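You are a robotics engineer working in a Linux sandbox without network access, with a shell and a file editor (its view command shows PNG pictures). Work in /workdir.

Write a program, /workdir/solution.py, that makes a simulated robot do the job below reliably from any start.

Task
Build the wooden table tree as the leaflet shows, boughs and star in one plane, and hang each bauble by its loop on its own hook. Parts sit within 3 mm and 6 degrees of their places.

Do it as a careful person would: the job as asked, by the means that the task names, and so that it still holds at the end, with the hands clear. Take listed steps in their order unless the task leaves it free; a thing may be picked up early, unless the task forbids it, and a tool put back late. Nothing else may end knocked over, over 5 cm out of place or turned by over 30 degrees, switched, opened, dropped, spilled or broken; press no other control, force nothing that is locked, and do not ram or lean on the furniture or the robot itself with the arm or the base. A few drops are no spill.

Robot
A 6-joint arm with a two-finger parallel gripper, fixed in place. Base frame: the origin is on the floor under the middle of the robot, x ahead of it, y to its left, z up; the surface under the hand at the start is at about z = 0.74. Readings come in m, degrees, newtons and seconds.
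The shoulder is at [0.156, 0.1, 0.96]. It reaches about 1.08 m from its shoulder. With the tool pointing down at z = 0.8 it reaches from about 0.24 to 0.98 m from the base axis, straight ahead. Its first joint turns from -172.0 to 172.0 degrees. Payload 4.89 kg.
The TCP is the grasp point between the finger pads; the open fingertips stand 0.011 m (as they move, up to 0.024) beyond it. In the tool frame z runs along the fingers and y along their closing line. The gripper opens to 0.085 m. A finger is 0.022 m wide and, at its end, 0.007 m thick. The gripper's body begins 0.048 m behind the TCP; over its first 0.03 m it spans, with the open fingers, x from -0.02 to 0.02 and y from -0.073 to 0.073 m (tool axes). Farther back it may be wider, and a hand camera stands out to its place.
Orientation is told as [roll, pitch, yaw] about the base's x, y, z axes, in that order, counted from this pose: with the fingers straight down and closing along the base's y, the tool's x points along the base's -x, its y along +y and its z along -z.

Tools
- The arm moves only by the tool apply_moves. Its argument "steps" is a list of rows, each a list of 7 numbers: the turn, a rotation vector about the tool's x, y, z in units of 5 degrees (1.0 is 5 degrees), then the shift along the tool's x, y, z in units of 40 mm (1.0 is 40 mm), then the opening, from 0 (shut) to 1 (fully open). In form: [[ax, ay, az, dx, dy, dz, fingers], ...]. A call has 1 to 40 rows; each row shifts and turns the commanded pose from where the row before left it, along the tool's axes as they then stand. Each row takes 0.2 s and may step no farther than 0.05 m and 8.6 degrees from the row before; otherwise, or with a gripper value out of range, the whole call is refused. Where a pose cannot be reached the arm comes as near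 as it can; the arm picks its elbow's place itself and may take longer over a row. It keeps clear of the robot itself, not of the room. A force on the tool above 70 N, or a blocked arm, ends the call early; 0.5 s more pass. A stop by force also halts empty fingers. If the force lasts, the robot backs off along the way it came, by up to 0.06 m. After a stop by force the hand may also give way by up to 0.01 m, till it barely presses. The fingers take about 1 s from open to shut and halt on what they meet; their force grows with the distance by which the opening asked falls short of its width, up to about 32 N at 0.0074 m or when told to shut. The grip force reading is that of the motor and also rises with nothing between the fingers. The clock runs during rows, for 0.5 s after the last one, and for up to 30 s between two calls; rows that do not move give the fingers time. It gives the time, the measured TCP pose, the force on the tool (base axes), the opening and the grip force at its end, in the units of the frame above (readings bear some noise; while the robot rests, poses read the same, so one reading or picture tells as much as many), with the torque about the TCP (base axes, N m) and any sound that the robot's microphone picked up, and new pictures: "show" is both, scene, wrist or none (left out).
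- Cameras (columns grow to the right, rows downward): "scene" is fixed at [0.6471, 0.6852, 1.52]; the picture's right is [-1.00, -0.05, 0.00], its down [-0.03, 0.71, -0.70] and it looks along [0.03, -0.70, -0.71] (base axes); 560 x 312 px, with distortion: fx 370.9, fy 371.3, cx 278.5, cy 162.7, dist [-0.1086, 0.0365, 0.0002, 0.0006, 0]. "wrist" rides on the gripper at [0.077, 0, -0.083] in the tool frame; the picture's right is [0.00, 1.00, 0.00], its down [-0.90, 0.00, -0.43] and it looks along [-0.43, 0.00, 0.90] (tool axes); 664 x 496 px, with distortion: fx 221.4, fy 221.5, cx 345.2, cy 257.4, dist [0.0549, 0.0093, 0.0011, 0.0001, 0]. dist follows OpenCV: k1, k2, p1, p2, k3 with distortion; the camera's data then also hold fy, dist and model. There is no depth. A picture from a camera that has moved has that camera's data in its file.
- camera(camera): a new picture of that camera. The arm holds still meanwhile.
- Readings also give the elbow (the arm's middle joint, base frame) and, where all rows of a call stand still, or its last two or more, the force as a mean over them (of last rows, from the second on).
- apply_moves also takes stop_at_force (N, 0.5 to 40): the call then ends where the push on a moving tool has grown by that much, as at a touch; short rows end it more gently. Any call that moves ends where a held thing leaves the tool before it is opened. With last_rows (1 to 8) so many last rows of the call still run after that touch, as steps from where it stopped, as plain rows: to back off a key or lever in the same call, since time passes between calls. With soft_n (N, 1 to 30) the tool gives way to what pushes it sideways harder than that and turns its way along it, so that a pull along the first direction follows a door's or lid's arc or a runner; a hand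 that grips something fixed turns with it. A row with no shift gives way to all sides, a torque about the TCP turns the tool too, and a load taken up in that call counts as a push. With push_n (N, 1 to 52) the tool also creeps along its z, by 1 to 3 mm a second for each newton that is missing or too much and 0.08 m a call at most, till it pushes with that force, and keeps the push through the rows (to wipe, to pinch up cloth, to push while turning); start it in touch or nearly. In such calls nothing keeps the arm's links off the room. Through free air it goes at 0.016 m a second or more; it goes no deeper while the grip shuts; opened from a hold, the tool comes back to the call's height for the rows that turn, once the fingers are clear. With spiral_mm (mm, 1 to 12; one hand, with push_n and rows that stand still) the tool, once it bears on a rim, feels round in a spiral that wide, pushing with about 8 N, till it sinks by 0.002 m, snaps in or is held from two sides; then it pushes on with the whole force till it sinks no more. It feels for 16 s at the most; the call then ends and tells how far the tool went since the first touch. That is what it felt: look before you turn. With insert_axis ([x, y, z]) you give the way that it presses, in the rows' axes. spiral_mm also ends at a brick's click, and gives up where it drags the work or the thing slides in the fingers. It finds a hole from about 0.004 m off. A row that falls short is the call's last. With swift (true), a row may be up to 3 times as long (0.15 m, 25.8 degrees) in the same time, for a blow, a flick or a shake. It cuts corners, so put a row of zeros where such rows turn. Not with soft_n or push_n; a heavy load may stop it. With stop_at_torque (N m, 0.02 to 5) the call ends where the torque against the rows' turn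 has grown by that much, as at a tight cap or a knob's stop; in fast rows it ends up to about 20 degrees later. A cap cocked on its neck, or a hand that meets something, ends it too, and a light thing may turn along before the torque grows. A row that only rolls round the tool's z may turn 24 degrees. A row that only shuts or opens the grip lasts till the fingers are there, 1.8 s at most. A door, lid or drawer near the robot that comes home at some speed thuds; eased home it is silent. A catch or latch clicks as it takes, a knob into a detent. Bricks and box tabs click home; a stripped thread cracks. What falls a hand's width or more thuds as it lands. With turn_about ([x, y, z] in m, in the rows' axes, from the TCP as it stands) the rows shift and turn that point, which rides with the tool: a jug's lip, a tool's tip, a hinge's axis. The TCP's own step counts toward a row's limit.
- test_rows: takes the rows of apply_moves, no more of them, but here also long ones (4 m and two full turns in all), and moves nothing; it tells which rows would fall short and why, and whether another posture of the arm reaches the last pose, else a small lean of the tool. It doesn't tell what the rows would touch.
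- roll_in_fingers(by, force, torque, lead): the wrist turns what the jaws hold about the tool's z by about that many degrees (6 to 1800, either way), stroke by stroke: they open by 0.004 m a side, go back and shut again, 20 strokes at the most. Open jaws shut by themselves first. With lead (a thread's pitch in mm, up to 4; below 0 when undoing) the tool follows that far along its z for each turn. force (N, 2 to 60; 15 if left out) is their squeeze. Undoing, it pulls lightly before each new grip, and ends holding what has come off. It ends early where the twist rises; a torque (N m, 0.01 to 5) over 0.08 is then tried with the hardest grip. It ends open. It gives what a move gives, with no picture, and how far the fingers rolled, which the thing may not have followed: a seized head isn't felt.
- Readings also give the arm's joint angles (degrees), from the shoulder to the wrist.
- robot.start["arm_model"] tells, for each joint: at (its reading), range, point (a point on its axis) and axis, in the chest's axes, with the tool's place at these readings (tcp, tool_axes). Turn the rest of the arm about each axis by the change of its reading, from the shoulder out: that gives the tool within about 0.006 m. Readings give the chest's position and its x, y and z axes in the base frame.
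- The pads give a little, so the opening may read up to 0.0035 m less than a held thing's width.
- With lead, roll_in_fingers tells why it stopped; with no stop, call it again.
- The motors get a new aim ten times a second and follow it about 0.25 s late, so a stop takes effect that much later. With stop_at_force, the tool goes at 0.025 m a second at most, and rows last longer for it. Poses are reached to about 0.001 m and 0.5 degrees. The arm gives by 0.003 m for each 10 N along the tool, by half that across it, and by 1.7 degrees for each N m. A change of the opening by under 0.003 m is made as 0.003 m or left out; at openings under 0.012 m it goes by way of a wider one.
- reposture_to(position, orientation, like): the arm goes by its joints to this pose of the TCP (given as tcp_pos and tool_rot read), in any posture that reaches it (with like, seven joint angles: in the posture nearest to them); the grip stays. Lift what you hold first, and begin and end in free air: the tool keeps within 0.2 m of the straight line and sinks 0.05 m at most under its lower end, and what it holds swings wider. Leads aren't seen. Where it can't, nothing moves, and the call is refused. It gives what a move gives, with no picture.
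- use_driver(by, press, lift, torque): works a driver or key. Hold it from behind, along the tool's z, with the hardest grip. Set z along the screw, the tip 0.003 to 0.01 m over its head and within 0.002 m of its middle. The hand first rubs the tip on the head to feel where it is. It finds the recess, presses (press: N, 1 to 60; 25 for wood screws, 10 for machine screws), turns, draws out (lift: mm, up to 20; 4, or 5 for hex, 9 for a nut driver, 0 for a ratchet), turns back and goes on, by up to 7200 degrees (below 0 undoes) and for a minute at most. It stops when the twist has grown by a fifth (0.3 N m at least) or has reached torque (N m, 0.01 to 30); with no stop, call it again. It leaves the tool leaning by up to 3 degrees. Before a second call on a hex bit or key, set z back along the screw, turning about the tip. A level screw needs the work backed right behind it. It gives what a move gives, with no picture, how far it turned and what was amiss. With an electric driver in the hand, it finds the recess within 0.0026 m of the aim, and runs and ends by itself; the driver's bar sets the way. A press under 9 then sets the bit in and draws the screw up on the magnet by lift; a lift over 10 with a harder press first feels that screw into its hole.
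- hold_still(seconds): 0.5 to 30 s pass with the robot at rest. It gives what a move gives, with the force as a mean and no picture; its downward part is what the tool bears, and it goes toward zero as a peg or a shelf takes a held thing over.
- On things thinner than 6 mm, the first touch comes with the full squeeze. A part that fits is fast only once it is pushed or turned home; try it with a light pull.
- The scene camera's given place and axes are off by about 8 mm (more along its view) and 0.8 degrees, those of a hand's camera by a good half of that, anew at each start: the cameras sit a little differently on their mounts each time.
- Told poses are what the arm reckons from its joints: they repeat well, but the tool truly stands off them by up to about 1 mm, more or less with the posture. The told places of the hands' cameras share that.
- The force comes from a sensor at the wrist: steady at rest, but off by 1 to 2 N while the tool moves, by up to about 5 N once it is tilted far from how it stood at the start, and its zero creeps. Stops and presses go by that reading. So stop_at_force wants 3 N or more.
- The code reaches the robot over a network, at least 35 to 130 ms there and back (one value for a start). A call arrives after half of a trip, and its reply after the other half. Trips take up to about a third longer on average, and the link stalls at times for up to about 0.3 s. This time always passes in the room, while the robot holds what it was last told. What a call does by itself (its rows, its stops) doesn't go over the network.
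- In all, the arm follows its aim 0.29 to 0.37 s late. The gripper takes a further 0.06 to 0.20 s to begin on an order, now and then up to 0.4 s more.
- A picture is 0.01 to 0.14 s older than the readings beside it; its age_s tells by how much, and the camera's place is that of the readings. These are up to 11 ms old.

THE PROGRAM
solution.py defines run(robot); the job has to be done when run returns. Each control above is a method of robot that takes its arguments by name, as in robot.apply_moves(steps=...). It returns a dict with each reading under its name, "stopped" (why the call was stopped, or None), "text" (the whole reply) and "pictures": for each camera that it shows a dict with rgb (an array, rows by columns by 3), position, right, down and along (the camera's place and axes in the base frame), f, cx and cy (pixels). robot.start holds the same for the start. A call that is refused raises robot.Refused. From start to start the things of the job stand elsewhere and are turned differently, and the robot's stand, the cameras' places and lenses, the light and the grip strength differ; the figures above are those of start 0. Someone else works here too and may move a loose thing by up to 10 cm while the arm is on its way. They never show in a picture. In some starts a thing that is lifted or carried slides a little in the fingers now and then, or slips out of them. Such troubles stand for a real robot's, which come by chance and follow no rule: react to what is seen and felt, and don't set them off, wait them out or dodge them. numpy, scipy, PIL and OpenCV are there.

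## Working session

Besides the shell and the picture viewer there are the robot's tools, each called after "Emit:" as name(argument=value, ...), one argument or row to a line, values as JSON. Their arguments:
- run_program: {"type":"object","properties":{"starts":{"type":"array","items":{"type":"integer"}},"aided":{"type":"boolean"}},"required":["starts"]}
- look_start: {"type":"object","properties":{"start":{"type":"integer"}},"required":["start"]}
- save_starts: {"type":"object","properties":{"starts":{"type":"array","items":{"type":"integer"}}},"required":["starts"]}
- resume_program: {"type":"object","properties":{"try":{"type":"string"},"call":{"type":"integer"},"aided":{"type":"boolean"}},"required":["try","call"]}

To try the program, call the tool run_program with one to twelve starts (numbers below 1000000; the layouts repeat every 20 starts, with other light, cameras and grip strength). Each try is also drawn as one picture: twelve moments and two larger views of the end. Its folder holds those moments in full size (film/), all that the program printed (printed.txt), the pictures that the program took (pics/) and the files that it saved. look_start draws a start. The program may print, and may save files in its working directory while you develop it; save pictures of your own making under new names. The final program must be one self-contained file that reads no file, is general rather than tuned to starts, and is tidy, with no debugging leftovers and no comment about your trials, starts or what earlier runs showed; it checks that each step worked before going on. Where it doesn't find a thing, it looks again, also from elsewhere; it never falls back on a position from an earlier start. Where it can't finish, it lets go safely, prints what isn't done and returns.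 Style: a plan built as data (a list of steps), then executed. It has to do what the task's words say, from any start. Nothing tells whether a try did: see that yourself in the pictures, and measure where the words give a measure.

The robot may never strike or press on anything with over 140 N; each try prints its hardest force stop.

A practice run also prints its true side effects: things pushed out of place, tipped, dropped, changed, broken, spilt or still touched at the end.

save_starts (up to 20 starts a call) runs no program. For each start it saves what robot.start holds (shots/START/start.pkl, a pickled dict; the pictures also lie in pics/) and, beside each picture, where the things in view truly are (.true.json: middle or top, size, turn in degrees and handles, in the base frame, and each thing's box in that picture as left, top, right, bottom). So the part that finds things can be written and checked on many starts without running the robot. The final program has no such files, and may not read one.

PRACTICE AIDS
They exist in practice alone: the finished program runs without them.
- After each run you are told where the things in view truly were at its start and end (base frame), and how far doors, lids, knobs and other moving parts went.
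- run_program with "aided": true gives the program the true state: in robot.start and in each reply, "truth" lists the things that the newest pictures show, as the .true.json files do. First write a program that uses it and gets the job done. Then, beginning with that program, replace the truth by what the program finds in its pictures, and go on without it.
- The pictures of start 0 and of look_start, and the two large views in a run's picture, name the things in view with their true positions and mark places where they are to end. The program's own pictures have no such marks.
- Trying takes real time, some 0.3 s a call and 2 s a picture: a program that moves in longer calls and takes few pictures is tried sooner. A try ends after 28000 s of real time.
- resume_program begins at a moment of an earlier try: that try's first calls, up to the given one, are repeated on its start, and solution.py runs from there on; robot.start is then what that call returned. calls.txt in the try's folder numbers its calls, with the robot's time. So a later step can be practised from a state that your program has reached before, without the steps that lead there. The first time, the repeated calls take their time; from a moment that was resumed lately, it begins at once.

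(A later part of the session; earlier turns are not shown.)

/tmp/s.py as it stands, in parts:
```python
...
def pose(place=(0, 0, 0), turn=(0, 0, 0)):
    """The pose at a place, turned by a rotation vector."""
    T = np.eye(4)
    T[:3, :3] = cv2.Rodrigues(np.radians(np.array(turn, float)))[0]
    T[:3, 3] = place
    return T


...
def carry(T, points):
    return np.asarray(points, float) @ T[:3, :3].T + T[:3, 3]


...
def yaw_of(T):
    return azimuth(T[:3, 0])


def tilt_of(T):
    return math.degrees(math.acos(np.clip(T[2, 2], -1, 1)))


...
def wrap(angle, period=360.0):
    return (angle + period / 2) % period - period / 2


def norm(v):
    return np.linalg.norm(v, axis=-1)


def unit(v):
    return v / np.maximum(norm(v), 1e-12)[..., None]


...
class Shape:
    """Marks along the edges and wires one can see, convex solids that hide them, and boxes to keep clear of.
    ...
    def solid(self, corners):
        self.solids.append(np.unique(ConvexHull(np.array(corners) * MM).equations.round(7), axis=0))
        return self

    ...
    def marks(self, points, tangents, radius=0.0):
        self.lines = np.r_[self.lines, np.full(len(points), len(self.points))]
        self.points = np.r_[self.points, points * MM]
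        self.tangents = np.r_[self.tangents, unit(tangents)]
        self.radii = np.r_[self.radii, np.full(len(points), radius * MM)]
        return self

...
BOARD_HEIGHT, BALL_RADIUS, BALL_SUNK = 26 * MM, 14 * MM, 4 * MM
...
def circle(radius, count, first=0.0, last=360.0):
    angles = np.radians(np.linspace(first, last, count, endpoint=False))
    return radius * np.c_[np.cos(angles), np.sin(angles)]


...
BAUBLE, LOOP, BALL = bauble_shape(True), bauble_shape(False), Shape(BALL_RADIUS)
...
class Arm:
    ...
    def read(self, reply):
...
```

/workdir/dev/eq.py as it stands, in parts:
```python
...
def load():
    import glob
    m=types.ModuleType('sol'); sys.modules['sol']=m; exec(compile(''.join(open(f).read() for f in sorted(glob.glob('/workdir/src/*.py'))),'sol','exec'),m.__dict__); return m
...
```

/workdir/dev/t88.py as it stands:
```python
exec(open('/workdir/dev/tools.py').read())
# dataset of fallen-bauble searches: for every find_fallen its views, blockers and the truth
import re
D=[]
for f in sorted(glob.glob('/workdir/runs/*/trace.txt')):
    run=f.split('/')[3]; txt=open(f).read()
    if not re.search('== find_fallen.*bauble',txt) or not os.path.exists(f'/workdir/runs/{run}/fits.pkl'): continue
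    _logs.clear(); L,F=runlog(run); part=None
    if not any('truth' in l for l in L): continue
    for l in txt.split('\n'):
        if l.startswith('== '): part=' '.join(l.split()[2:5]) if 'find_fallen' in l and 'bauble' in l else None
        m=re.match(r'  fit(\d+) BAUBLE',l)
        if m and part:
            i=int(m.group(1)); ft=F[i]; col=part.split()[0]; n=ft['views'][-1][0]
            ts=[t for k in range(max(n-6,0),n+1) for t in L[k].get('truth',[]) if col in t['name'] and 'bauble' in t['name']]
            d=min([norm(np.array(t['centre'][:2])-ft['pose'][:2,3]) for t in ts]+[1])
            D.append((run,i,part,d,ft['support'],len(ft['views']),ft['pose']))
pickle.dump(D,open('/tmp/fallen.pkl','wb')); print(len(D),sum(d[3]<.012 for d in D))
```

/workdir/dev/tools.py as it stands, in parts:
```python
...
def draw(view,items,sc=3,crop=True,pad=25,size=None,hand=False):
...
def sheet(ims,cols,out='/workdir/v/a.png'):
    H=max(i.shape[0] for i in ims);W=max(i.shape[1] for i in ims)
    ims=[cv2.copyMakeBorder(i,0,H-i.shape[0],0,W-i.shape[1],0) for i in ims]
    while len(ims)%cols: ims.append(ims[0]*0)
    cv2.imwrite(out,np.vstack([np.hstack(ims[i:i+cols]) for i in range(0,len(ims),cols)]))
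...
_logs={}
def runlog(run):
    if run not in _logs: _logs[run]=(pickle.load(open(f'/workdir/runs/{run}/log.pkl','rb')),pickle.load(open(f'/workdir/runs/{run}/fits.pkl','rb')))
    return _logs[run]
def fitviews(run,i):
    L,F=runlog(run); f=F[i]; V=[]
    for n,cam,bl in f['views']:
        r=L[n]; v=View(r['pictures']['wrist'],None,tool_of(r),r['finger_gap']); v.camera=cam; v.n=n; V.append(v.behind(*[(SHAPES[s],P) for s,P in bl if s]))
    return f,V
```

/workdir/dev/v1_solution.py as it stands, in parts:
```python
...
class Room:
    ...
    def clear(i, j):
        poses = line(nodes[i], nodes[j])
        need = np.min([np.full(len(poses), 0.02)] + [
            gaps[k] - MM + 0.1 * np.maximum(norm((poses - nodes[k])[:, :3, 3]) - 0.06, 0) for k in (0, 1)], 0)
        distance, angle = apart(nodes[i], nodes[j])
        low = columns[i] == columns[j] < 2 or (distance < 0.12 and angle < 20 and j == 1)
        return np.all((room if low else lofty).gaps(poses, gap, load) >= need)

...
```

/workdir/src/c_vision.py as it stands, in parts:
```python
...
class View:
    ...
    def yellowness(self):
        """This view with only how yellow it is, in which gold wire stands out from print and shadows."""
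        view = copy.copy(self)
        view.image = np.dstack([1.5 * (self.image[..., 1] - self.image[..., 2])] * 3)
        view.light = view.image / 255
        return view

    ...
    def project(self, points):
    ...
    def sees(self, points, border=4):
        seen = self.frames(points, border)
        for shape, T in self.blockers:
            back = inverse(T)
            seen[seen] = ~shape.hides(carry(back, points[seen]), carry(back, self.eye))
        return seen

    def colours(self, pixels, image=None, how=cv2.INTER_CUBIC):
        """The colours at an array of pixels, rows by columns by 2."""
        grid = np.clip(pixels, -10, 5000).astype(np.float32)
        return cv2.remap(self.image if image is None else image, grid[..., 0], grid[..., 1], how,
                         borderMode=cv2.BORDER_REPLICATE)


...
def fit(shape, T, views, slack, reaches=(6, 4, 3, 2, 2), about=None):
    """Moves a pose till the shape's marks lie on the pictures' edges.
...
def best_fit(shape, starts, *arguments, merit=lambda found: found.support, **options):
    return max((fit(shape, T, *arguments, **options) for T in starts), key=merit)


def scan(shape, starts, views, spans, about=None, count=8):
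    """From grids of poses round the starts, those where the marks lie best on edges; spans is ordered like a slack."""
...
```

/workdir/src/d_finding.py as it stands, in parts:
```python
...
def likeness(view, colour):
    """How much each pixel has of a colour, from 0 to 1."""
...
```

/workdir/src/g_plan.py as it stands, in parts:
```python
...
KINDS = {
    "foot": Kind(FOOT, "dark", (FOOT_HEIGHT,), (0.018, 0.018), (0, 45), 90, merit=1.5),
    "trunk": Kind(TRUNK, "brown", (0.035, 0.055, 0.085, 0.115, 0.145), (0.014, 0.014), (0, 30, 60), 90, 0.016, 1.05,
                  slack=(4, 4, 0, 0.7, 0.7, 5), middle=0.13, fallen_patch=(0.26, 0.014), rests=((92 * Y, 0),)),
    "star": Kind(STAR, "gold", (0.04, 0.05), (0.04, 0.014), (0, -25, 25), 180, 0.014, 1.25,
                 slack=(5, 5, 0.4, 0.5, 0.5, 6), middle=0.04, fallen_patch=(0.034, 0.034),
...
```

```bash
cd /workdir && for r in 023_start43 034_start123 036_start163 044_start245; do echo $r; cat runs/$r/printed.txt; done; cat > dev/t89.py <<'EOF'
exec(open('/workdir/dev/tools.py').read())
D=pickle.load(open('/tmp/fallen.pkl','rb')); out=[]; last=None
for run,i,part,d,sup,nv,T in D:
    if run!=last: _logs.clear(); last=run
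    try: f,V=fitviews(run,i)
    except Exception as e: continue
    col=part.split()[0]; c=T[:3,3]
    vis=[v for v in V if v.sees(c[None])[0]]
    if not vis: continue
    ball=fit(BALL,T,V,(1,1,1,0,0,0),(2,2)).support; loop=fit(LOOP,T,V,(0,0,0,2,2,2),(2,2)).support
    cs=[]; steps=[]
    for v in vis:
        ring=circle(BALL_RADIUS,24)@np.linalg.svd(unit(v.eye-c)[None])[2][1:]
        P=c+np.array([.3,.5,.7,.85,1.2,1.4])[:,None,None]*ring; px=v.project(P)
        lk=v.colours(px,likeness(v,col),cv2.INTER_LINEAR); cs.append(lk[:3].mean()-lk[4:].mean())
        im=v.colours(px); dif=(im[3]-im[4])/(im[3]+im[4]+20).mean(); steps.append(norm(dif.mean(0)))
    out.append((run,i,col,d,sup,ball,loop,len(vis),np.mean(cs),np.mean(steps),c[2]))
pickle.dump(out,open('/tmp/feat.pkl','wb'))
for col in ('red','blue','silver'):
    for true in (True,False):
        R=[o for o in out if o[2]==col and (o[3]<.012)==true]
        print(col,true,len(R))
        R=sorted(R,key=lambda o:(o[4]+o[8])*(1 if true else -1))[:14]
        for o in R: print('   ',o[0][:3]+o[0][9:],o[1],f'd{o[3]*1000:.0f} sup {o[4]:.2f} ball {o[5]:.2f} loop {o[6]:.2f} v{o[7]} col {o[8]:.2f} step {o[9]:.2f} z {o[10]*1000:.0f}')
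EOF
time python dev/t89.py
```

```text
023_start43
The tree is built and its baubles hang.
034_start123
Setback: the red bauble 2 cannot be brought to its place.
The tree is built and its baubles hang.
036_start163
Setback: the red bauble 2 cannot be brought to its place.
Setback: the red bauble 2 cannot be brought to its place.
The tree is built and its baubles hang.
044_start245
Setback: the red bauble 1 cannot be brought to its place.
The tree is built and its baubles hang.
red True 69
    049262 100 d11 sup 0.43 ball 0.47 loop 0.31 v3 col 0.02 step 0.11 z 746
    02561 114 d9 sup 0.45 ball 0.48 loop 0.45 v3 col 0.17 step 0.10 z 783
    049260 140 d6 sup 0.43 ball 0.40 loop 0.53 v3 col 0.30 step 0.19 z 772
    02561 83 d10 sup 0.44 ball 0.45 loop 0.41 v3 col 0.30 step 0.21 z 790
    049260 100 d5 sup 0.42 ball 0.34 loop 0.47 v3 col 0.34 step 0.26 z 770
    049262 105 d9 sup 0.46 ball 0.47 loop 0.41 v3 col 0.31 step 0.29 z 762
    049260 148 d5 sup 0.42 ball 0.41 loop 0.41 v3 col 0.35 step 0.23 z 783
    049260 145 d3 sup 0.45 ball 0.41 loop 0.49 v3 col 0.36 step 0.20 z 771
    049260 150 d7 sup 0.41 ball 0.40 loop 0.40 v3 col 0.41 step 0.25 z 766
    049260 95 d7 sup 0.42 ball 0.40 loop 0.43 v3 col 0.41 step 0.23 z 768
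    028103 205 d8 sup 0.43 ball 0.44 loop 0.39 v3 col 0.42 step 0.39 z 789
    049262 98 d9 sup 0.49 ball 0.49 loop 0.52 v3 col 0.39 step 0.27 z 792
    049260 138 d8 sup 0.45 ball 0.46 loop 0.48 v3 col 0.44 step 0.21 z 792
    028103 193 d7 sup 0.47 ball 0.51 loop 0.42 v3 col 0.43 step 0.25 z 787
red False 52
    049260 128 d112 sup 0.51 ball 0.50 loop 0.56 v1 col 0.70 step 0.21 z 796
    049260 88 d116 sup 0.51 ball 0.40 loop 0.62 v1 col 0.67 step 0.23 z 789
    049260 83 d780 sup 0.50 ball 0.40 loop 0.60 v1 col 0.67 step 0.21 z 790
    049262 83 d114 sup 0.53 ball 0.42 loop 0.55 v1 col 0.64 step 0.31 z 801
    028103 199 d183 sup 0.48 ball 0.53 loop 0.41 v2 col 0.66 step 0.19 z 781
    049262 78 d119 sup 0.47 ball 0.47 loop 0.49 v2 col 0.66 step 0.30 z 787
    049262 68 d122 sup 0.49 ball 0.50 loop 0.42 v3 col 0.63 step 0.27 z 783
    028103 171 d181 sup 0.46 ball 0.49 loop 0.43 v2 col 0.66 step 0.22 z 785
    02343 150 d390 sup 0.47 ball 0.40 loop 0.56 v2 col 0.63 step 0.13 z 789
    02561 80 d12 sup 0.69 ball 0.62 loop 0.65 v1 col 0.41 step 0.32 z 783
    02561 110 d139 sup 0.51 ball 0.47 loop 0.52 v3 col 0.58 step 0.09 z 790
    02343 148 d436 sup 0.60 ball 0.57 loop 0.63 v1 col 0.49 step 0.20 z 803
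    02561 137 d140 sup 0.52 ball 0.49 loop 0.54 v3 col 0.56 step 0.10 z 791
    028103 162 d174 sup 0.53 ball 0.42 loop 0.58 v1 col 0.54 step 0.16 z 802
blue True 23
    049260 305 d2 sup 0.66 ball 0.69 loop 0.64 v3 col 0.85 step 0.56 z 777
    049262 356 d5 sup 0.71 ball 0.68 loop 0.74 v3 col 0.85 step 0.63 z 776
    049271 187 d1 sup 0.73 ball 0.78 loop 0.68 v3 col 0.83 step 0.61 z 776
    049267 187 d1 sup 0.72 ball 0.77 loop 0.67 v3 col 0.86 step 0.61 z 776
    02561 182 d10 sup 0.60 ball 0.57 loop 0.62 v3 col 0.99 step 0.56 z 754
    049271 160 d1 sup 0.70 ball 0.68 loop 0.71 v3 col 0.89 step 0.62 z 776
    02679 140 d9 sup 0.59 ball 0.69 loop 0.45 v3 col 1.00 step 0.59 z 754
    049267 160 d1 sup 0.74 ball 0.78 loop 0.70 v3 col 0.87 step 0.61 z 776
    049265 110 d2 sup 0.76 ball 0.82 loop 0.67 v3 col 0.84 step 0.64 z 775
    02561 186 d10 sup 0.61 ball 0.57 loop 0.67 v3 col 0.99 step 0.55 z 754
    049265 120 d2 sup 0.77 ball 0.81 loop 0.75 v3 col 0.84 step 0.64 z 775
    02560 139 d10 sup 0.62 ball 0.74 loop 0.41 v3 col 1.00 step 0.63 z 780
    049260 278 d2 sup 0.71 ball 0.67 loop 0.81 v3 col 0.91 step 0.55 z 777
    02568 132 d10 sup 0.64 ball 0.74 loop 0.55 v3 col 0.99 step 0.63 z 775
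blue False 0
silver True 10
    049260 204 d11 sup 0.64 ball 0.71 loop 0.57 v3 col 0.48 step 0.09 z 781
    049267 117 d0 sup 0.74 ball 0.79 loop 0.68 v3 col 0.39 step 0.04 z 776
    049260 251 d1 sup 0.73 ball 0.68 loop 0.84 v3 col 0.46 step 0.02 z 778
    02566 93 d9 sup 0.65 ball 0.84 loop 0.41 v3 col 0.54 step 0.08 z 756
    02567 108 d8 sup 0.87 ball 0.82 loop 0.95 v2 col 0.36 step 0.23 z 756
    049271 133 d1 sup 0.82 ball 0.80 loop 0.83 v3 col 0.46 step 0.03 z 776
    049274 137 d1 sup 0.82 ball 0.86 loop 0.75 v3 col 0.52 step 0.07 z 777
    049274 108 d7 sup 0.84 ball 0.83 loop 0.88 v3 col 0.51 step 0.05 z 776
    049260 224 d7 sup 0.72 ball 0.70 loop 0.75 v3 col 0.67 step 0.34 z 754
    02679 99 d9 sup 0.82 ball 0.88 loop 0.77 v3 col 0.59 step 0.15 z 755
silver False 52
    049262 270 d878 sup 0.81 ball 0.90 loop 0.67 v1 col 0.80 step 0.63 z 765
    049262 276 d887 sup 0.72 ball 0.72 loop 0.73 v1 col 0.86 step 0.66 z 755
    049262 344 d878 sup 0.80 ball 0.97 loop 0.59 v1 col 0.77 step 0.61 z 764
    049262 347 d876 sup 0.70 ball 0.72 loop 0.67 v1 col 0.79 step 0.63 z 765
    049262 350 d876 sup 0.72 ball 0.80 loop 0.60 v1 col 0.76 step 0.63 z 766
    049262 267 d911 sup 0.89 ball 0.81 loop 0.75 v1 col 0.57 step 0.74 z 762
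    049262 282 d892 sup 0.59 ball 0.62 loop 0.57 v1 col 0.86 step 0.63 z 751
    049262 338 d912 sup 0.76 ball 0.70 loop 0.84 v1 col 0.66 step 0.74 z 762
    049262 341 d911 sup 0.75 ball 0.70 loop 0.80 v1 col 0.67 step 0.67 z 763
    049262 335 d925 sup 0.65 ball 0.69 loop 0.70 v1 col 0.74 step 0.59 z 750
    049262 285 d914 sup 0.73 ball 0.70 loop 0.77 v1 col 0.64 step 0.72 z 760
    049262 273 d911 sup 0.75 ball 0.74 loop 0.78 v1 col 0.58 step 0.67 z 761
    049262 264 d913 sup 0.71 ball 0.69 loop 0.73 v1 col 0.51 step 0.65 z 759
    049262 309 d680 sup 0.50 ball 0.47 loop 0.50 v3 col 0.44 step 0.15 z 777
real	0m12.852s
user	0m11.760s
sys	0m1.076s
```

```bash
cd /workdir && sed -i "s/and 'bauble' in t\['name'\]\]/and 'looped' in t['name']]/" dev/t88.py && python dev/t88.py && python - <<'EOF'
import pickle
D={(d[0],d[1]):d[3] for d in pickle.load(open('/tmp/fallen.pkl','rb'))}
out=[(*o[:3],D[o[0],o[1]],*o[4:]) for o in pickle.load(open('/tmp/feat.pkl','rb'))]
for col in ('red','silver'):
    for true in (True,False):
        R=[o for o in out if o[2]==col and (o[3]<.012)==true and (true or o[7]>1)]
        print(col,true,len(R))
        R=sorted(R,key=lambda o:(o[4]+o[8])*(1 if true else -1))[:11]
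        for o in R: print('   ',o[0][:3]+o[0][9:],o[1],f'd{o[3]*1000:.0f} sup {o[4]:.2f} ball {o[5]:.2f} loop {o[6]:.2f} v{o[7]} col {o[8]:.2f} step {o[9]:.2f} z {o[10]*1000:.0f}')
L=pickle.load(open('/workdir/runs/049_start260/log.pkl','rb'))
print({t['name'] for l in L for t in l.get('truth',[])})
EOF
```

```text
271 70
red True 30
    02561 122 d4 sup 0.35 ball 0.39 loop 0.25 v3 col 0.73 step 0.32 z 789
    02343 152 d1 sup 0.71 ball 0.84 loop 0.50 v3 col 0.62 step 0.42 z 800
    049262 152 d5 sup 0.59 ball 0.64 loop 0.46 v3 col 0.77 step 0.72 z 776
    049262 157 d5 sup 0.63 ball 0.65 loop 0.65 v3 col 0.78 step 0.72 z 776
    02561 66 d9 sup 0.53 ball 0.58 loop 0.47 v3 col 0.88 step 0.48 z 779
    049260 68 d4 sup 0.58 ball 0.58 loop 0.56 v3 col 0.86 step 0.53 z 777
    049260 108 d4 sup 0.58 ball 0.56 loop 0.65 v3 col 0.86 step 0.56 z 777
    049262 65 d9 sup 0.57 ball 0.72 loop 0.42 v3 col 0.90 step 0.47 z 754
    049260 73 d5 sup 0.60 ball 0.54 loop 0.69 v3 col 0.88 step 0.55 z 777
    02561 70 d9 sup 0.59 ball 0.69 loop 0.45 v3 col 0.89 step 0.46 z 778
    049267 90 d2 sup 0.66 ball 0.70 loop 0.56 v3 col 0.83 step 0.63 z 776
red False 74
    028103 199 d658 sup 0.48 ball 0.53 loop 0.41 v2 col 0.66 step 0.19 z 781
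    049262 78 d717 sup 0.47 ball 0.47 loop 0.49 v2 col 0.66 step 0.30 z 787
    049262 68 d720 sup 0.49 ball 0.50 loop 0.42 v3 col 0.63 step 0.27 z 783
    028103 171 d654 sup 0.46 ball 0.49 loop 0.43 v2 col 0.66 step 0.22 z 785
    02343 150 d390 sup 0.47 ball 0.40 loop 0.56 v2 col 0.63 step 0.13 z 789
    02561 110 d846 sup 0.51 ball 0.47 loop 0.52 v3 col 0.58 step 0.09 z 790
    02561 137 d881 sup 0.52 ball 0.49 loop 0.54 v3 col 0.56 step 0.10 z 791
    028103 187 d641 sup 0.49 ball 0.42 loop 0.55 v2 col 0.56 step 0.14 z 786
    02561 74 d827 sup 0.47 ball 0.45 loop 0.49 v3 col 0.58 step 0.11 z 790
    028103 177 d440 sup 0.52 ball 0.54 loop 0.43 v3 col 0.53 step 0.28 z 781
    02561 112 d885 sup 0.60 ball 0.57 loop 0.66 v3 col 0.44 step 0.32 z 790
silver True 10
    049260 204 d11 sup 0.64 ball 0.71 loop 0.57 v3 col 0.48 step 0.09 z 781
    049267 117 d0 sup 0.74 ball 0.79 loop 0.68 v3 col 0.39 step 0.04 z 776
    049260 251 d1 sup 0.73 ball 0.68 loop 0.84 v3 col 0.46 step 0.02 z 778
    02566 93 d9 sup 0.65 ball 0.84 loop 0.41 v3 col 0.54 step 0.08 z 756
    02567 108 d8 sup 0.87 ball 0.82 loop 0.95 v2 col 0.36 step 0.23 z 756
    049271 133 d1 sup 0.82 ball 0.80 loop 0.83 v3 col 0.46 step 0.03 z 776
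    049274 137 d1 sup 0.82 ball 0.86 loop 0.75 v3 col 0.52 step 0.07 z 777
    049274 108 d7 sup 0.84 ball 0.83 loop 0.88 v3 col 0.51 step 0.05 z 776
    049260 224 d7 sup 0.72 ball 0.70 loop 0.75 v3 col 0.67 step 0.34 z 754
    02679 99 d9 sup 0.82 ball 0.88 loop 0.77 v3 col 0.59 step 0.15 z 755
silver False 37
    049262 309 d680 sup 0.50 ball 0.47 loop 0.50 v3 col 0.44 step 0.15 z 777
    049262 226 d676 sup 0.52 ball 0.49 loop 0.57 v3 col 0.40 step 0.15 z 783
    028103 113 d206 sup 0.57 ball 0.43 loop 0.75 v3 col 0.15 step 0.09 z 769
    049262 331 d788 sup 0.57 ball 0.49 loop 0.63 v2 col 0.14 step 0.06 z 768
    049262 251 d693 sup 0.45 ball 0.42 loop 0.45 v3 col 0.25 step 0.12 z 751
    02567 104 d246 sup 0.53 ball 0.49 loop 0.00 v3 col 0.15 step 0.01 z 768
    049262 329 d772 sup 0.62 ball 0.56 loop 0.71 v2 col 0.04 step 0.03 z 784
    049262 294 d345 sup 0.52 ball 0.42 loop 0.67 v3 col 0.14 step 0.05 z 781
    049262 246 d767 sup 0.58 ball 0.51 loop 0.53 v2 col 0.05 step 0.05 z 779
    028103 89 d39 sup 0.48 ball 0.39 loop 0.61 v3 col 0.13 step 0.06 z 781
    028103 98 d36 sup 0.44 ball 0.44 loop 0.48 v3 col 0.16 step 0.07 z 779
{'stemmed pine cone', 'long fir bough', 'trunk holder block', 'tree leaflet', 'round tree foot', 'short fir bough', 'tree star', 'looped silver bauble', 'pen pot', 'velvet bow', 'capless red bauble', 'looped blue bauble', 'dimpled bauble board', 'trimming board', 'stepped tree trunk', 'medium fir bough', 'looped red bauble', 'capless gold bauble'}
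```

```bash
cd /workdir && cat > dev/t90.py <<'EOF'
exec(open('/workdir/dev/tools.py').read())
D=[d for d in pickle.load(open('/tmp/fallen.pkl','rb')) if d[3]<.013]; last=None; S=[]; ims=[]
for run,i,part,d,sup,nv,T in D:
    if run!=last: _logs.clear(); last=run
    f,V=fitviews(run,i); L,F=runlog(run); n=f['views'][-1][0]; col=part.split()[0]
    t=min([t for k in range(max(n-6,0),n+1) for t in L[k].get('truth',[]) if col in t['name'] and 'looped' in t['name']],key=lambda t:norm(np.array(t['centre'][:2])-T[:2,3]))
    if not any(v.sees(T[None,:3,3])[0] for v in V): continue
    e=np.array(t['centre'])-carry(T,.0095*Z); loop=fit(LOOP,T,V,(0,0,0,2,2,2),(2,2)).support
    S.append((run,i,col,t,T,sup))
    if norm(e)>.004 or abs(t.get('tilt',0)-tilt_of(T))>12 or loop<.5: print(run,i,col,f"sup {sup:.2f} loop {loop:.2f} err {e*1000} tilt {t.get('tilt')} fit {tilt_of(T):.0f} yaw {t['yaw']} fit {yaw_of(T):.0f} v{len(V)}")
pickle.dump(S,open('/tmp/true.pkl','wb')); print(len(S))
EOF
python dev/t90.py
```

```text
025_start60 139 blue sup 0.62 loop 0.41 err [ 2.13  7.15 -9.81] tilt 104 fit 35 yaw 5.0 fit -148 v3
025_start61 66 red sup 0.53 loop 0.47 err [ 4.8   1.37 -7.98] tilt 100 fit 38 yaw 67.0 fit 67 v3
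025_start61 70 red sup 0.59 loop 0.45 err [ 4.7   1.37 -8.  ] tilt 100 fit 38 yaw 67.0 fit 67 v3
025_start61 89 red sup 0.63 loop 0.55 err [15.04 -9.02 -4.31] tilt 100 fit 66 yaw 67.0 fit -148 v3
025_start61 106 red sup 0.46 loop 0.52 err [-16.87 -12.94  -9.66] tilt 0 fit 108 yaw -138.0 fit 126 v3
025_start61 122 red sup 0.35 loop 0.25 err [  4.76  -2.6  -13.06] tilt 0 fit 8 yaw -138.0 fit -134 v3
025_start66 93 silver sup 0.65 loop 0.41 err [ 0.33 -0.05 -0.74] tilt 104 fit 107 yaw -83.0 fit 92 v3
025_start68 73 red sup 0.63 loop 0.46 err [-2.1   0.31  0.8 ] tilt 52 fit 58 yaw 36.0 fit 18 v3
025_start68 132 blue sup 0.64 loop 0.55 err [-1.04 -1.75 -2.19] tilt 78 fit 60 yaw -13.0 fit -1 v3
026_start79 140 blue sup 0.59 loop 0.45 err [  8.24 -10.27 -11.37] tilt 114 fit 40 yaw -21.0 fit -149 v3
049_start260 204 silver sup 0.64 loop 0.57 err [-19.66   3.68  -0.46] tilt 105 fit 113 yaw -93.0 fit 56 v3
049_start262 62 red sup 0.66 loop 0.40 err [-0.01  0.07 -0.89] tilt 113 fit 111 yaw 108.0 fit 147 v3
049_start262 65 red sup 0.57 loop 0.42 err [ 0.11 -0.07 -0.71] tilt 113 fit 111 yaw 108.0 fit 148 v3
049_start262 152 red sup 0.59 loop 0.46 err [ 1.01  1.83 -0.18] tilt 30 fit 27 yaw -134.0 fit -136 v3
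64
```

```bash
cd /workdir && cat > dev/t91.py <<'EOF'
exec(open('/workdir/dev/tools.py').read())
ims=[]
CAP=Shape().solid([(x,y,z) for x,y in circle(4,12) for z in (13,17.6)])
CAP.solids+=BAUBLE.solids
for z in (13.5,17.8):
    c=circle(4.2,14); CAP.marks(np.c_[c,np.full(14,z)],np.c_[-c[:,1],c[:,0],np.zeros(14)])
for run,i in (('049_start274',137),('049_start271',160),('049_start262',62),('049_start260',204)):
    _logs.clear(); f,V=fitviews(run,i)
    for v in V:
        ims.append(np.ascontiguousarray(draw(v,[(CAP,f['pose']),(LOOP,f['pose'])],sc=6,pad=22,size=300)[::-1,::-1]))
sheet(ims,6) if 0 else sheet(ims,3)
EOF
python dev/t91.py
```

```text
(no output)
```

View /workdir/v/a.png

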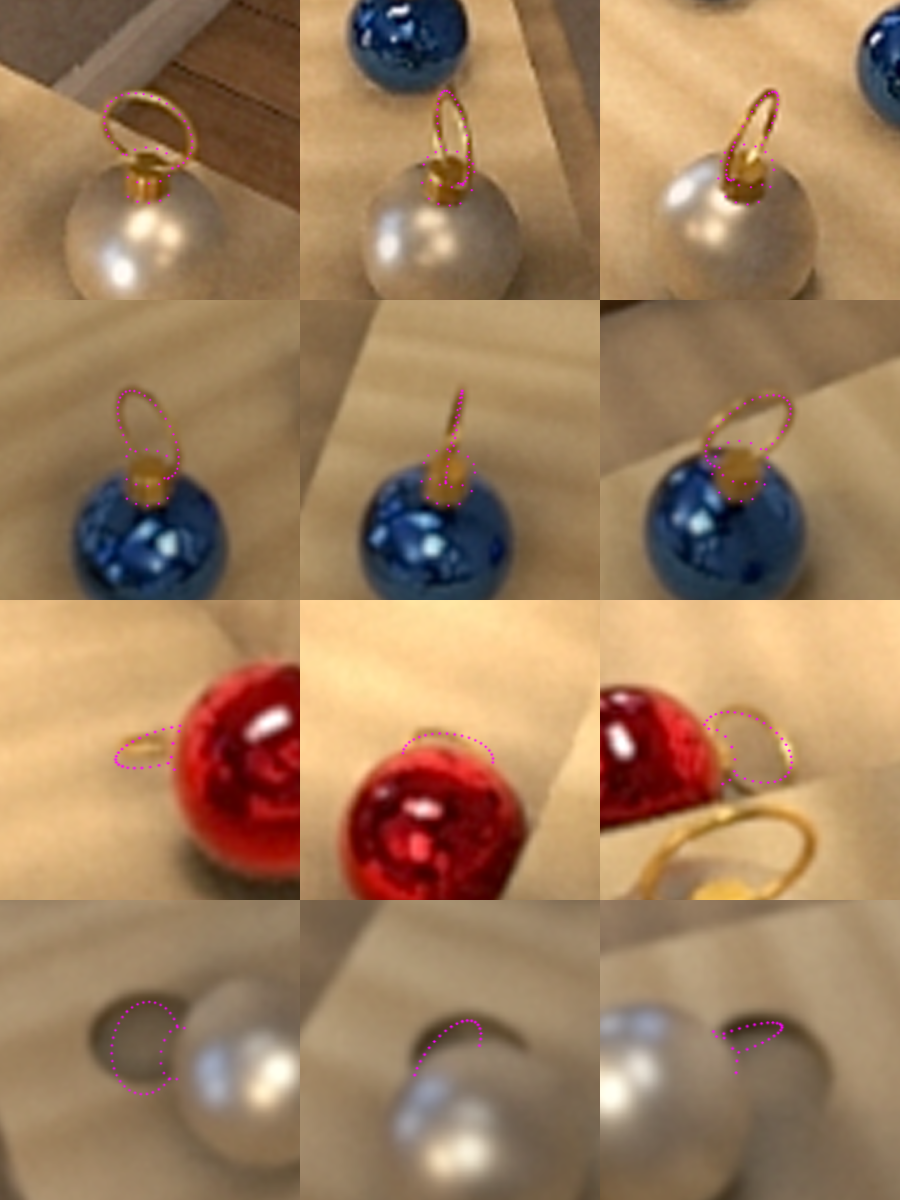

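```bash
cd /workdir && cat > dev/t92.py <<'EOF'
exec(open('/workdir/dev/tools.py').read())
import time
S=pickle.load(open('/tmp/true.pkl','rb')); last=None; half=int(sys.argv[1])
def yel(v):
    w=v.yellowness(); w.__dict__.pop('edges',None); return w
def loopfit(kind,V,middle,mode,spins=(0,45,90,135)):
    lies=[pose(turn=t*Y)@pose(turn=s*Z) for t in range(12,111,14) for s in spins]
    starts=[pose(middle,yaw*Z)@lie for yaw in range(0,360,12) for lie in lies]
    YV=[yel(v) for v in V]; about=pose(middle)
    if mode==0:
        st=scan(BAUBLE,starts,V,np.zeros(6),about,24); return best_fit(BAUBLE,st,V,(2,2,2,10,10,10),(4,3,2,2),about).pose
    if mode==1:
        st=scan(LOOP,starts,V+YV,np.zeros(6),about,24); return best_fit(LOOP,st,V+YV,(.5,.5,.5,10,10,15),(4,3,2,2),about).pose
    if mode==2:
        st=scan(LOOP,starts,YV,np.zeros(6),about,24); return best_fit(LOOP,st,V+YV,(.5,.5,.5,10,10,15),(4,3,2,2),about).pose
    if mode==3:
        st=scan(LOOP,starts,V+YV,np.zeros(6),about,24); return best_fit(BAUBLE,st,V+YV,(2,2,2,15,15,15),(4,3,2,2),about).pose
res=[]
for run,i,col,t,T,sup in S[half::2]:
    if sup<.5: continue
    if run!=last: _logs.clear(); last=run
    f,V=fitviews(run,i); ball=fit(BALL,T,V,(3,3,3,0,0,0)).pose[:3,3]; row=[]
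    for mode in range(4):
        R=loopfit(KINDS[col+' bauble 1'],V,ball,mode)
        e=norm(np.array(t['centre'])-carry(R,.0095*Z)); dy=abs(wrap(yaw_of(R)-t['yaw'],180)); ok=e<.004 and abs(t['tilt']-tilt_of(R))<12 and dy<15
        lp=fit(LOOP,R,V,(0,0,0,2,2,2),(2,2)).support; ly=fit(LOOP,R,V+[yel(v) for v in V],(0,0,0,2,2,2),(2,2)).support
        row.append((ok,e,dy,lp,ly))
    res.append(row)
    if not all(r[0] for r in row): print(run[:3]+run[9:],i,col,t['tilt'],' | '.join(f"{'ok ' if r[0] else 'BAD'} {r[1]*1000:.0f} {r[2]:.0f} {r[3]:.2f} {r[4]:.2f}" for r in row),flush=True)
res=np.array(res); print(len(res),res[:,:,0].sum(0),'min loop of good',[np.sort(res[res[:,m,0]>0,m,4])[:4] for m in range(4)])
EOF
(timeout 560 python dev/t92.py 0 > /tmp/o0 2>&1 &  timeout 560 python dev/t92.py 1 > /tmp/o1 2>&1; wait); cat /tmp/o0 /tmp/o1
```

```text
02561 66 red 100 ok  1 2 0.68 0.65 | BAD 4 6 0.43 0.34 | BAD 4 6 0.43 0.34 | BAD 4 5 0.47 0.39
02561 89 red 100 BAD 11 16 0.47 0.32 | BAD 4 8 0.36 0.34 | BAD 4 8 0.36 0.34 | BAD 4 7 0.36 0.36
02679 140 blue 114 BAD 17 52 0.45 0.39 | ok  1 8 0.57 0.62 | ok  1 8 0.57 0.62 | ok  1 7 0.58 0.63
02679 151 blue 106 BAD 1 53 0.64 0.65 | ok  0 6 0.73 0.78 | ok  0 6 0.73 0.78 | ok  0 5 0.68 0.75
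036163 83 red 17 ok  0 3 0.81 0.74 | BAD 1 20 0.59 0.56 | BAD 1 20 0.59 0.56 | BAD 1 21 0.54 0.53
049260 204 silver 105 BAD 20 31 0.57 0.36 | ok  3 2 0.75 0.80 | ok  3 2 0.75 0.80 | ok  3 2 0.77 0.80
02343 152 red 1 BAD 2 35 0.50 0.44 | BAD 3 55 0.52 0.44 | BAD 3 55 0.52 0.44 | BAD 4 62 0.51 0.46
02561 70 red 100 BAD 10 14 0.45 0.36 | BAD 18 14 0.40 0.41 | BAD 18 14 0.40 0.41 | BAD 18 14 0.47 0.44
```

```bash
cd /workdir && cat runs/0[3-4]*/printed.txt | grep -v "^Setback: (" | sed -E 's/(red|silver|blue) bauble [12]/B/; s/(long|medium|short) bough/G/; s/row [0-9]+//' | sort | uniq -c | sort -rn | head -24; grep -l "does not sit" runs/*/printed.txt | tr '\n' ' '; n=$(grep -n "^    #120 " runs/049_start265/trace.txt | cut -d: -f1); sed -n "$((n-36)),$((n))p" runs/049_start265/trace.txt | grep -v "  fit" | cut -c1-170
```

```text
    114 The tree is built and its baubles hang.
     33 Setback: the held thing left the tool.
     25 Setback: out of reach, approached as far as the arm can.
     18 Setback: the B cannot be reached where it seems to be.
     14 Setback: the B cannot be reached.
     13 Setback: the G cannot be reached.
     12 Setback: the B cannot be brought to its place.
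     10 Setback: stopped in : the held thing left the tool; the commanded pose is now the measured one.
      8 Setback: the B's loop is off the line of its hook.
      7 Setback: the star cannot be reached.
      6 Setback: the G would not be picked up.
      4 Not done: G, medium bough, short bough
      3 Setback: the G is not where it was.
      2 roll 32.00583883711898
      2 [([0.888, 0.285, 0.757], 171.0, 0)]
      2 True
      2 Not done: B
      2 False
      1 edge at 3.4895700554574693 [-0.8, -0.2, -0.2] [0.09, -0.06, -0.12] stopped in : the force on the tool changed by as much as was asked; the commanded pose now lies on the row's line, as far along as the tool got
      1 edge at -0.2599964608231975 [-0.5, -0.1, 1.1] [0.15, 0.09, -0.12] stopped in : the force on the tool changed by as much as was asked; the commanded pose now lies on the row's line, as far along as the tool got
      1 [([0.89, 0.298, 0.761], 171.0, 33)] [0.1, 2.5, 5.1]
      1 [([0.89, 0.298, 0.761], 171.0, 31)]
      1 [([0.889, 0.296, 0.764], 171.0, 22)]
      1 [([0.889, 0.296, 0.761], 171.0, 26)] [-0.8, 0.0, -0.3]
runs/019_start23/printed.txt runs/019_start25/printed.txt runs/021_start33/printed.txt runs/024_start57/printed.txt runs/038_start155/printed.txt == take red bauble 1 after #110
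  way hang red bauble 1 cost 0.59 lean 20 grip [-1.93  0.   18.08] att [  0.   0. 180.] 0.1s
    #111 t=334.2 32r {'show': 'wrist'} [ 148.  -529.6  844.3] F[0.2, -1.2, 1.3] gap 0.0423   
    #112 t=335.8 4r {'show': 'wrist'} [ 142.5 -484.6  844.4] F[0.0, -1.8, 0.9] gap 0.0423   
    #113 t=339.7 15r {'stop_at_force': 3.5, 'show': 'wrist'} [ 143.2 -485.8  793.4] F[0.3, -1.5, 1.2] gap 0.0423   
    #114 t=341.8 2r  [ 143.2 -485.9  793.4] F[0.2, -1.5, 1.1] gap 0.0277   
    #115 t=343.7 6r  [ 143. -485.  843.] F[-0.3, -1.0, 1.0] gap 0.0277   
  way lay red bauble 1 cost 1.68 lean 20 grip [-2.48  0.2  18.2 ] att [ 0.  0. 45.] 0.1s
  way lay red bauble 1 cost 1.68 lean 20 grip [-2.48  0.2  18.2 ] att [ 0.  0. 45.] 0.0s
    #116 t=348.1 17r {'show': 'wrist'} [ 142.5 -483.7  856.6] F[-0.1, 0.3, 1.5] gap 0.0277   
  load  [0.35 0.81 1.33] [ 5.07  0.16 -0.05]
  way lay red bauble 1 cost 2.22 lean 21 grip [-2.87  0.88 16.85] att [-18.82   0.   179.01] 0.0s
    #117 t=355.0 29r {'show': 'wrist'} [ 141.4 -483.8  855.2] F[-0.7, 1.6, 1.0] gap 0.0277   
  load  [ 0.52 -0.86  0.83] [ 0.06 -0.24  0.03]
  way lay red bauble 1 cost 2.22 lean 21 grip [-3.33  1.76 16.03] att [8.49 8.49 0.  ] 0.0s
    #118 t=362.9 34r {'show': 'wrist'} [ 141.3 -484.1  854.6] F[-0.3, -0.6, 1.0] gap 0.0277   
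  load  [-0.6   0.09 -1.12] [-0.37  0.32 -0.21]
  way lay red bauble 1 cost 2.22 lean 21 grip [-2.83  1.55 17.15] att [-18.82   0.   179.01] 0.0s
    #119 t=370.9 34r {'show': 'wrist'} [ 141.  -484.1  855.7] F[-0.8, 1.7, 0.8] gap 0.0277   
  load  [0.83 0.01 0.96] [ 0.22 -0.34  0.11]
  way lay red bauble 1 cost 2.22 lean 21 grip [-3.57  1.61 16.2 ] att [8.49 8.49 0.  ] 0.0s
    #120 t=378.8 34r {'show': 'wrist'} [ 141.3 -484.4  854. ] F[0.0, -0.7, 1.0] gap 0.0277   
```

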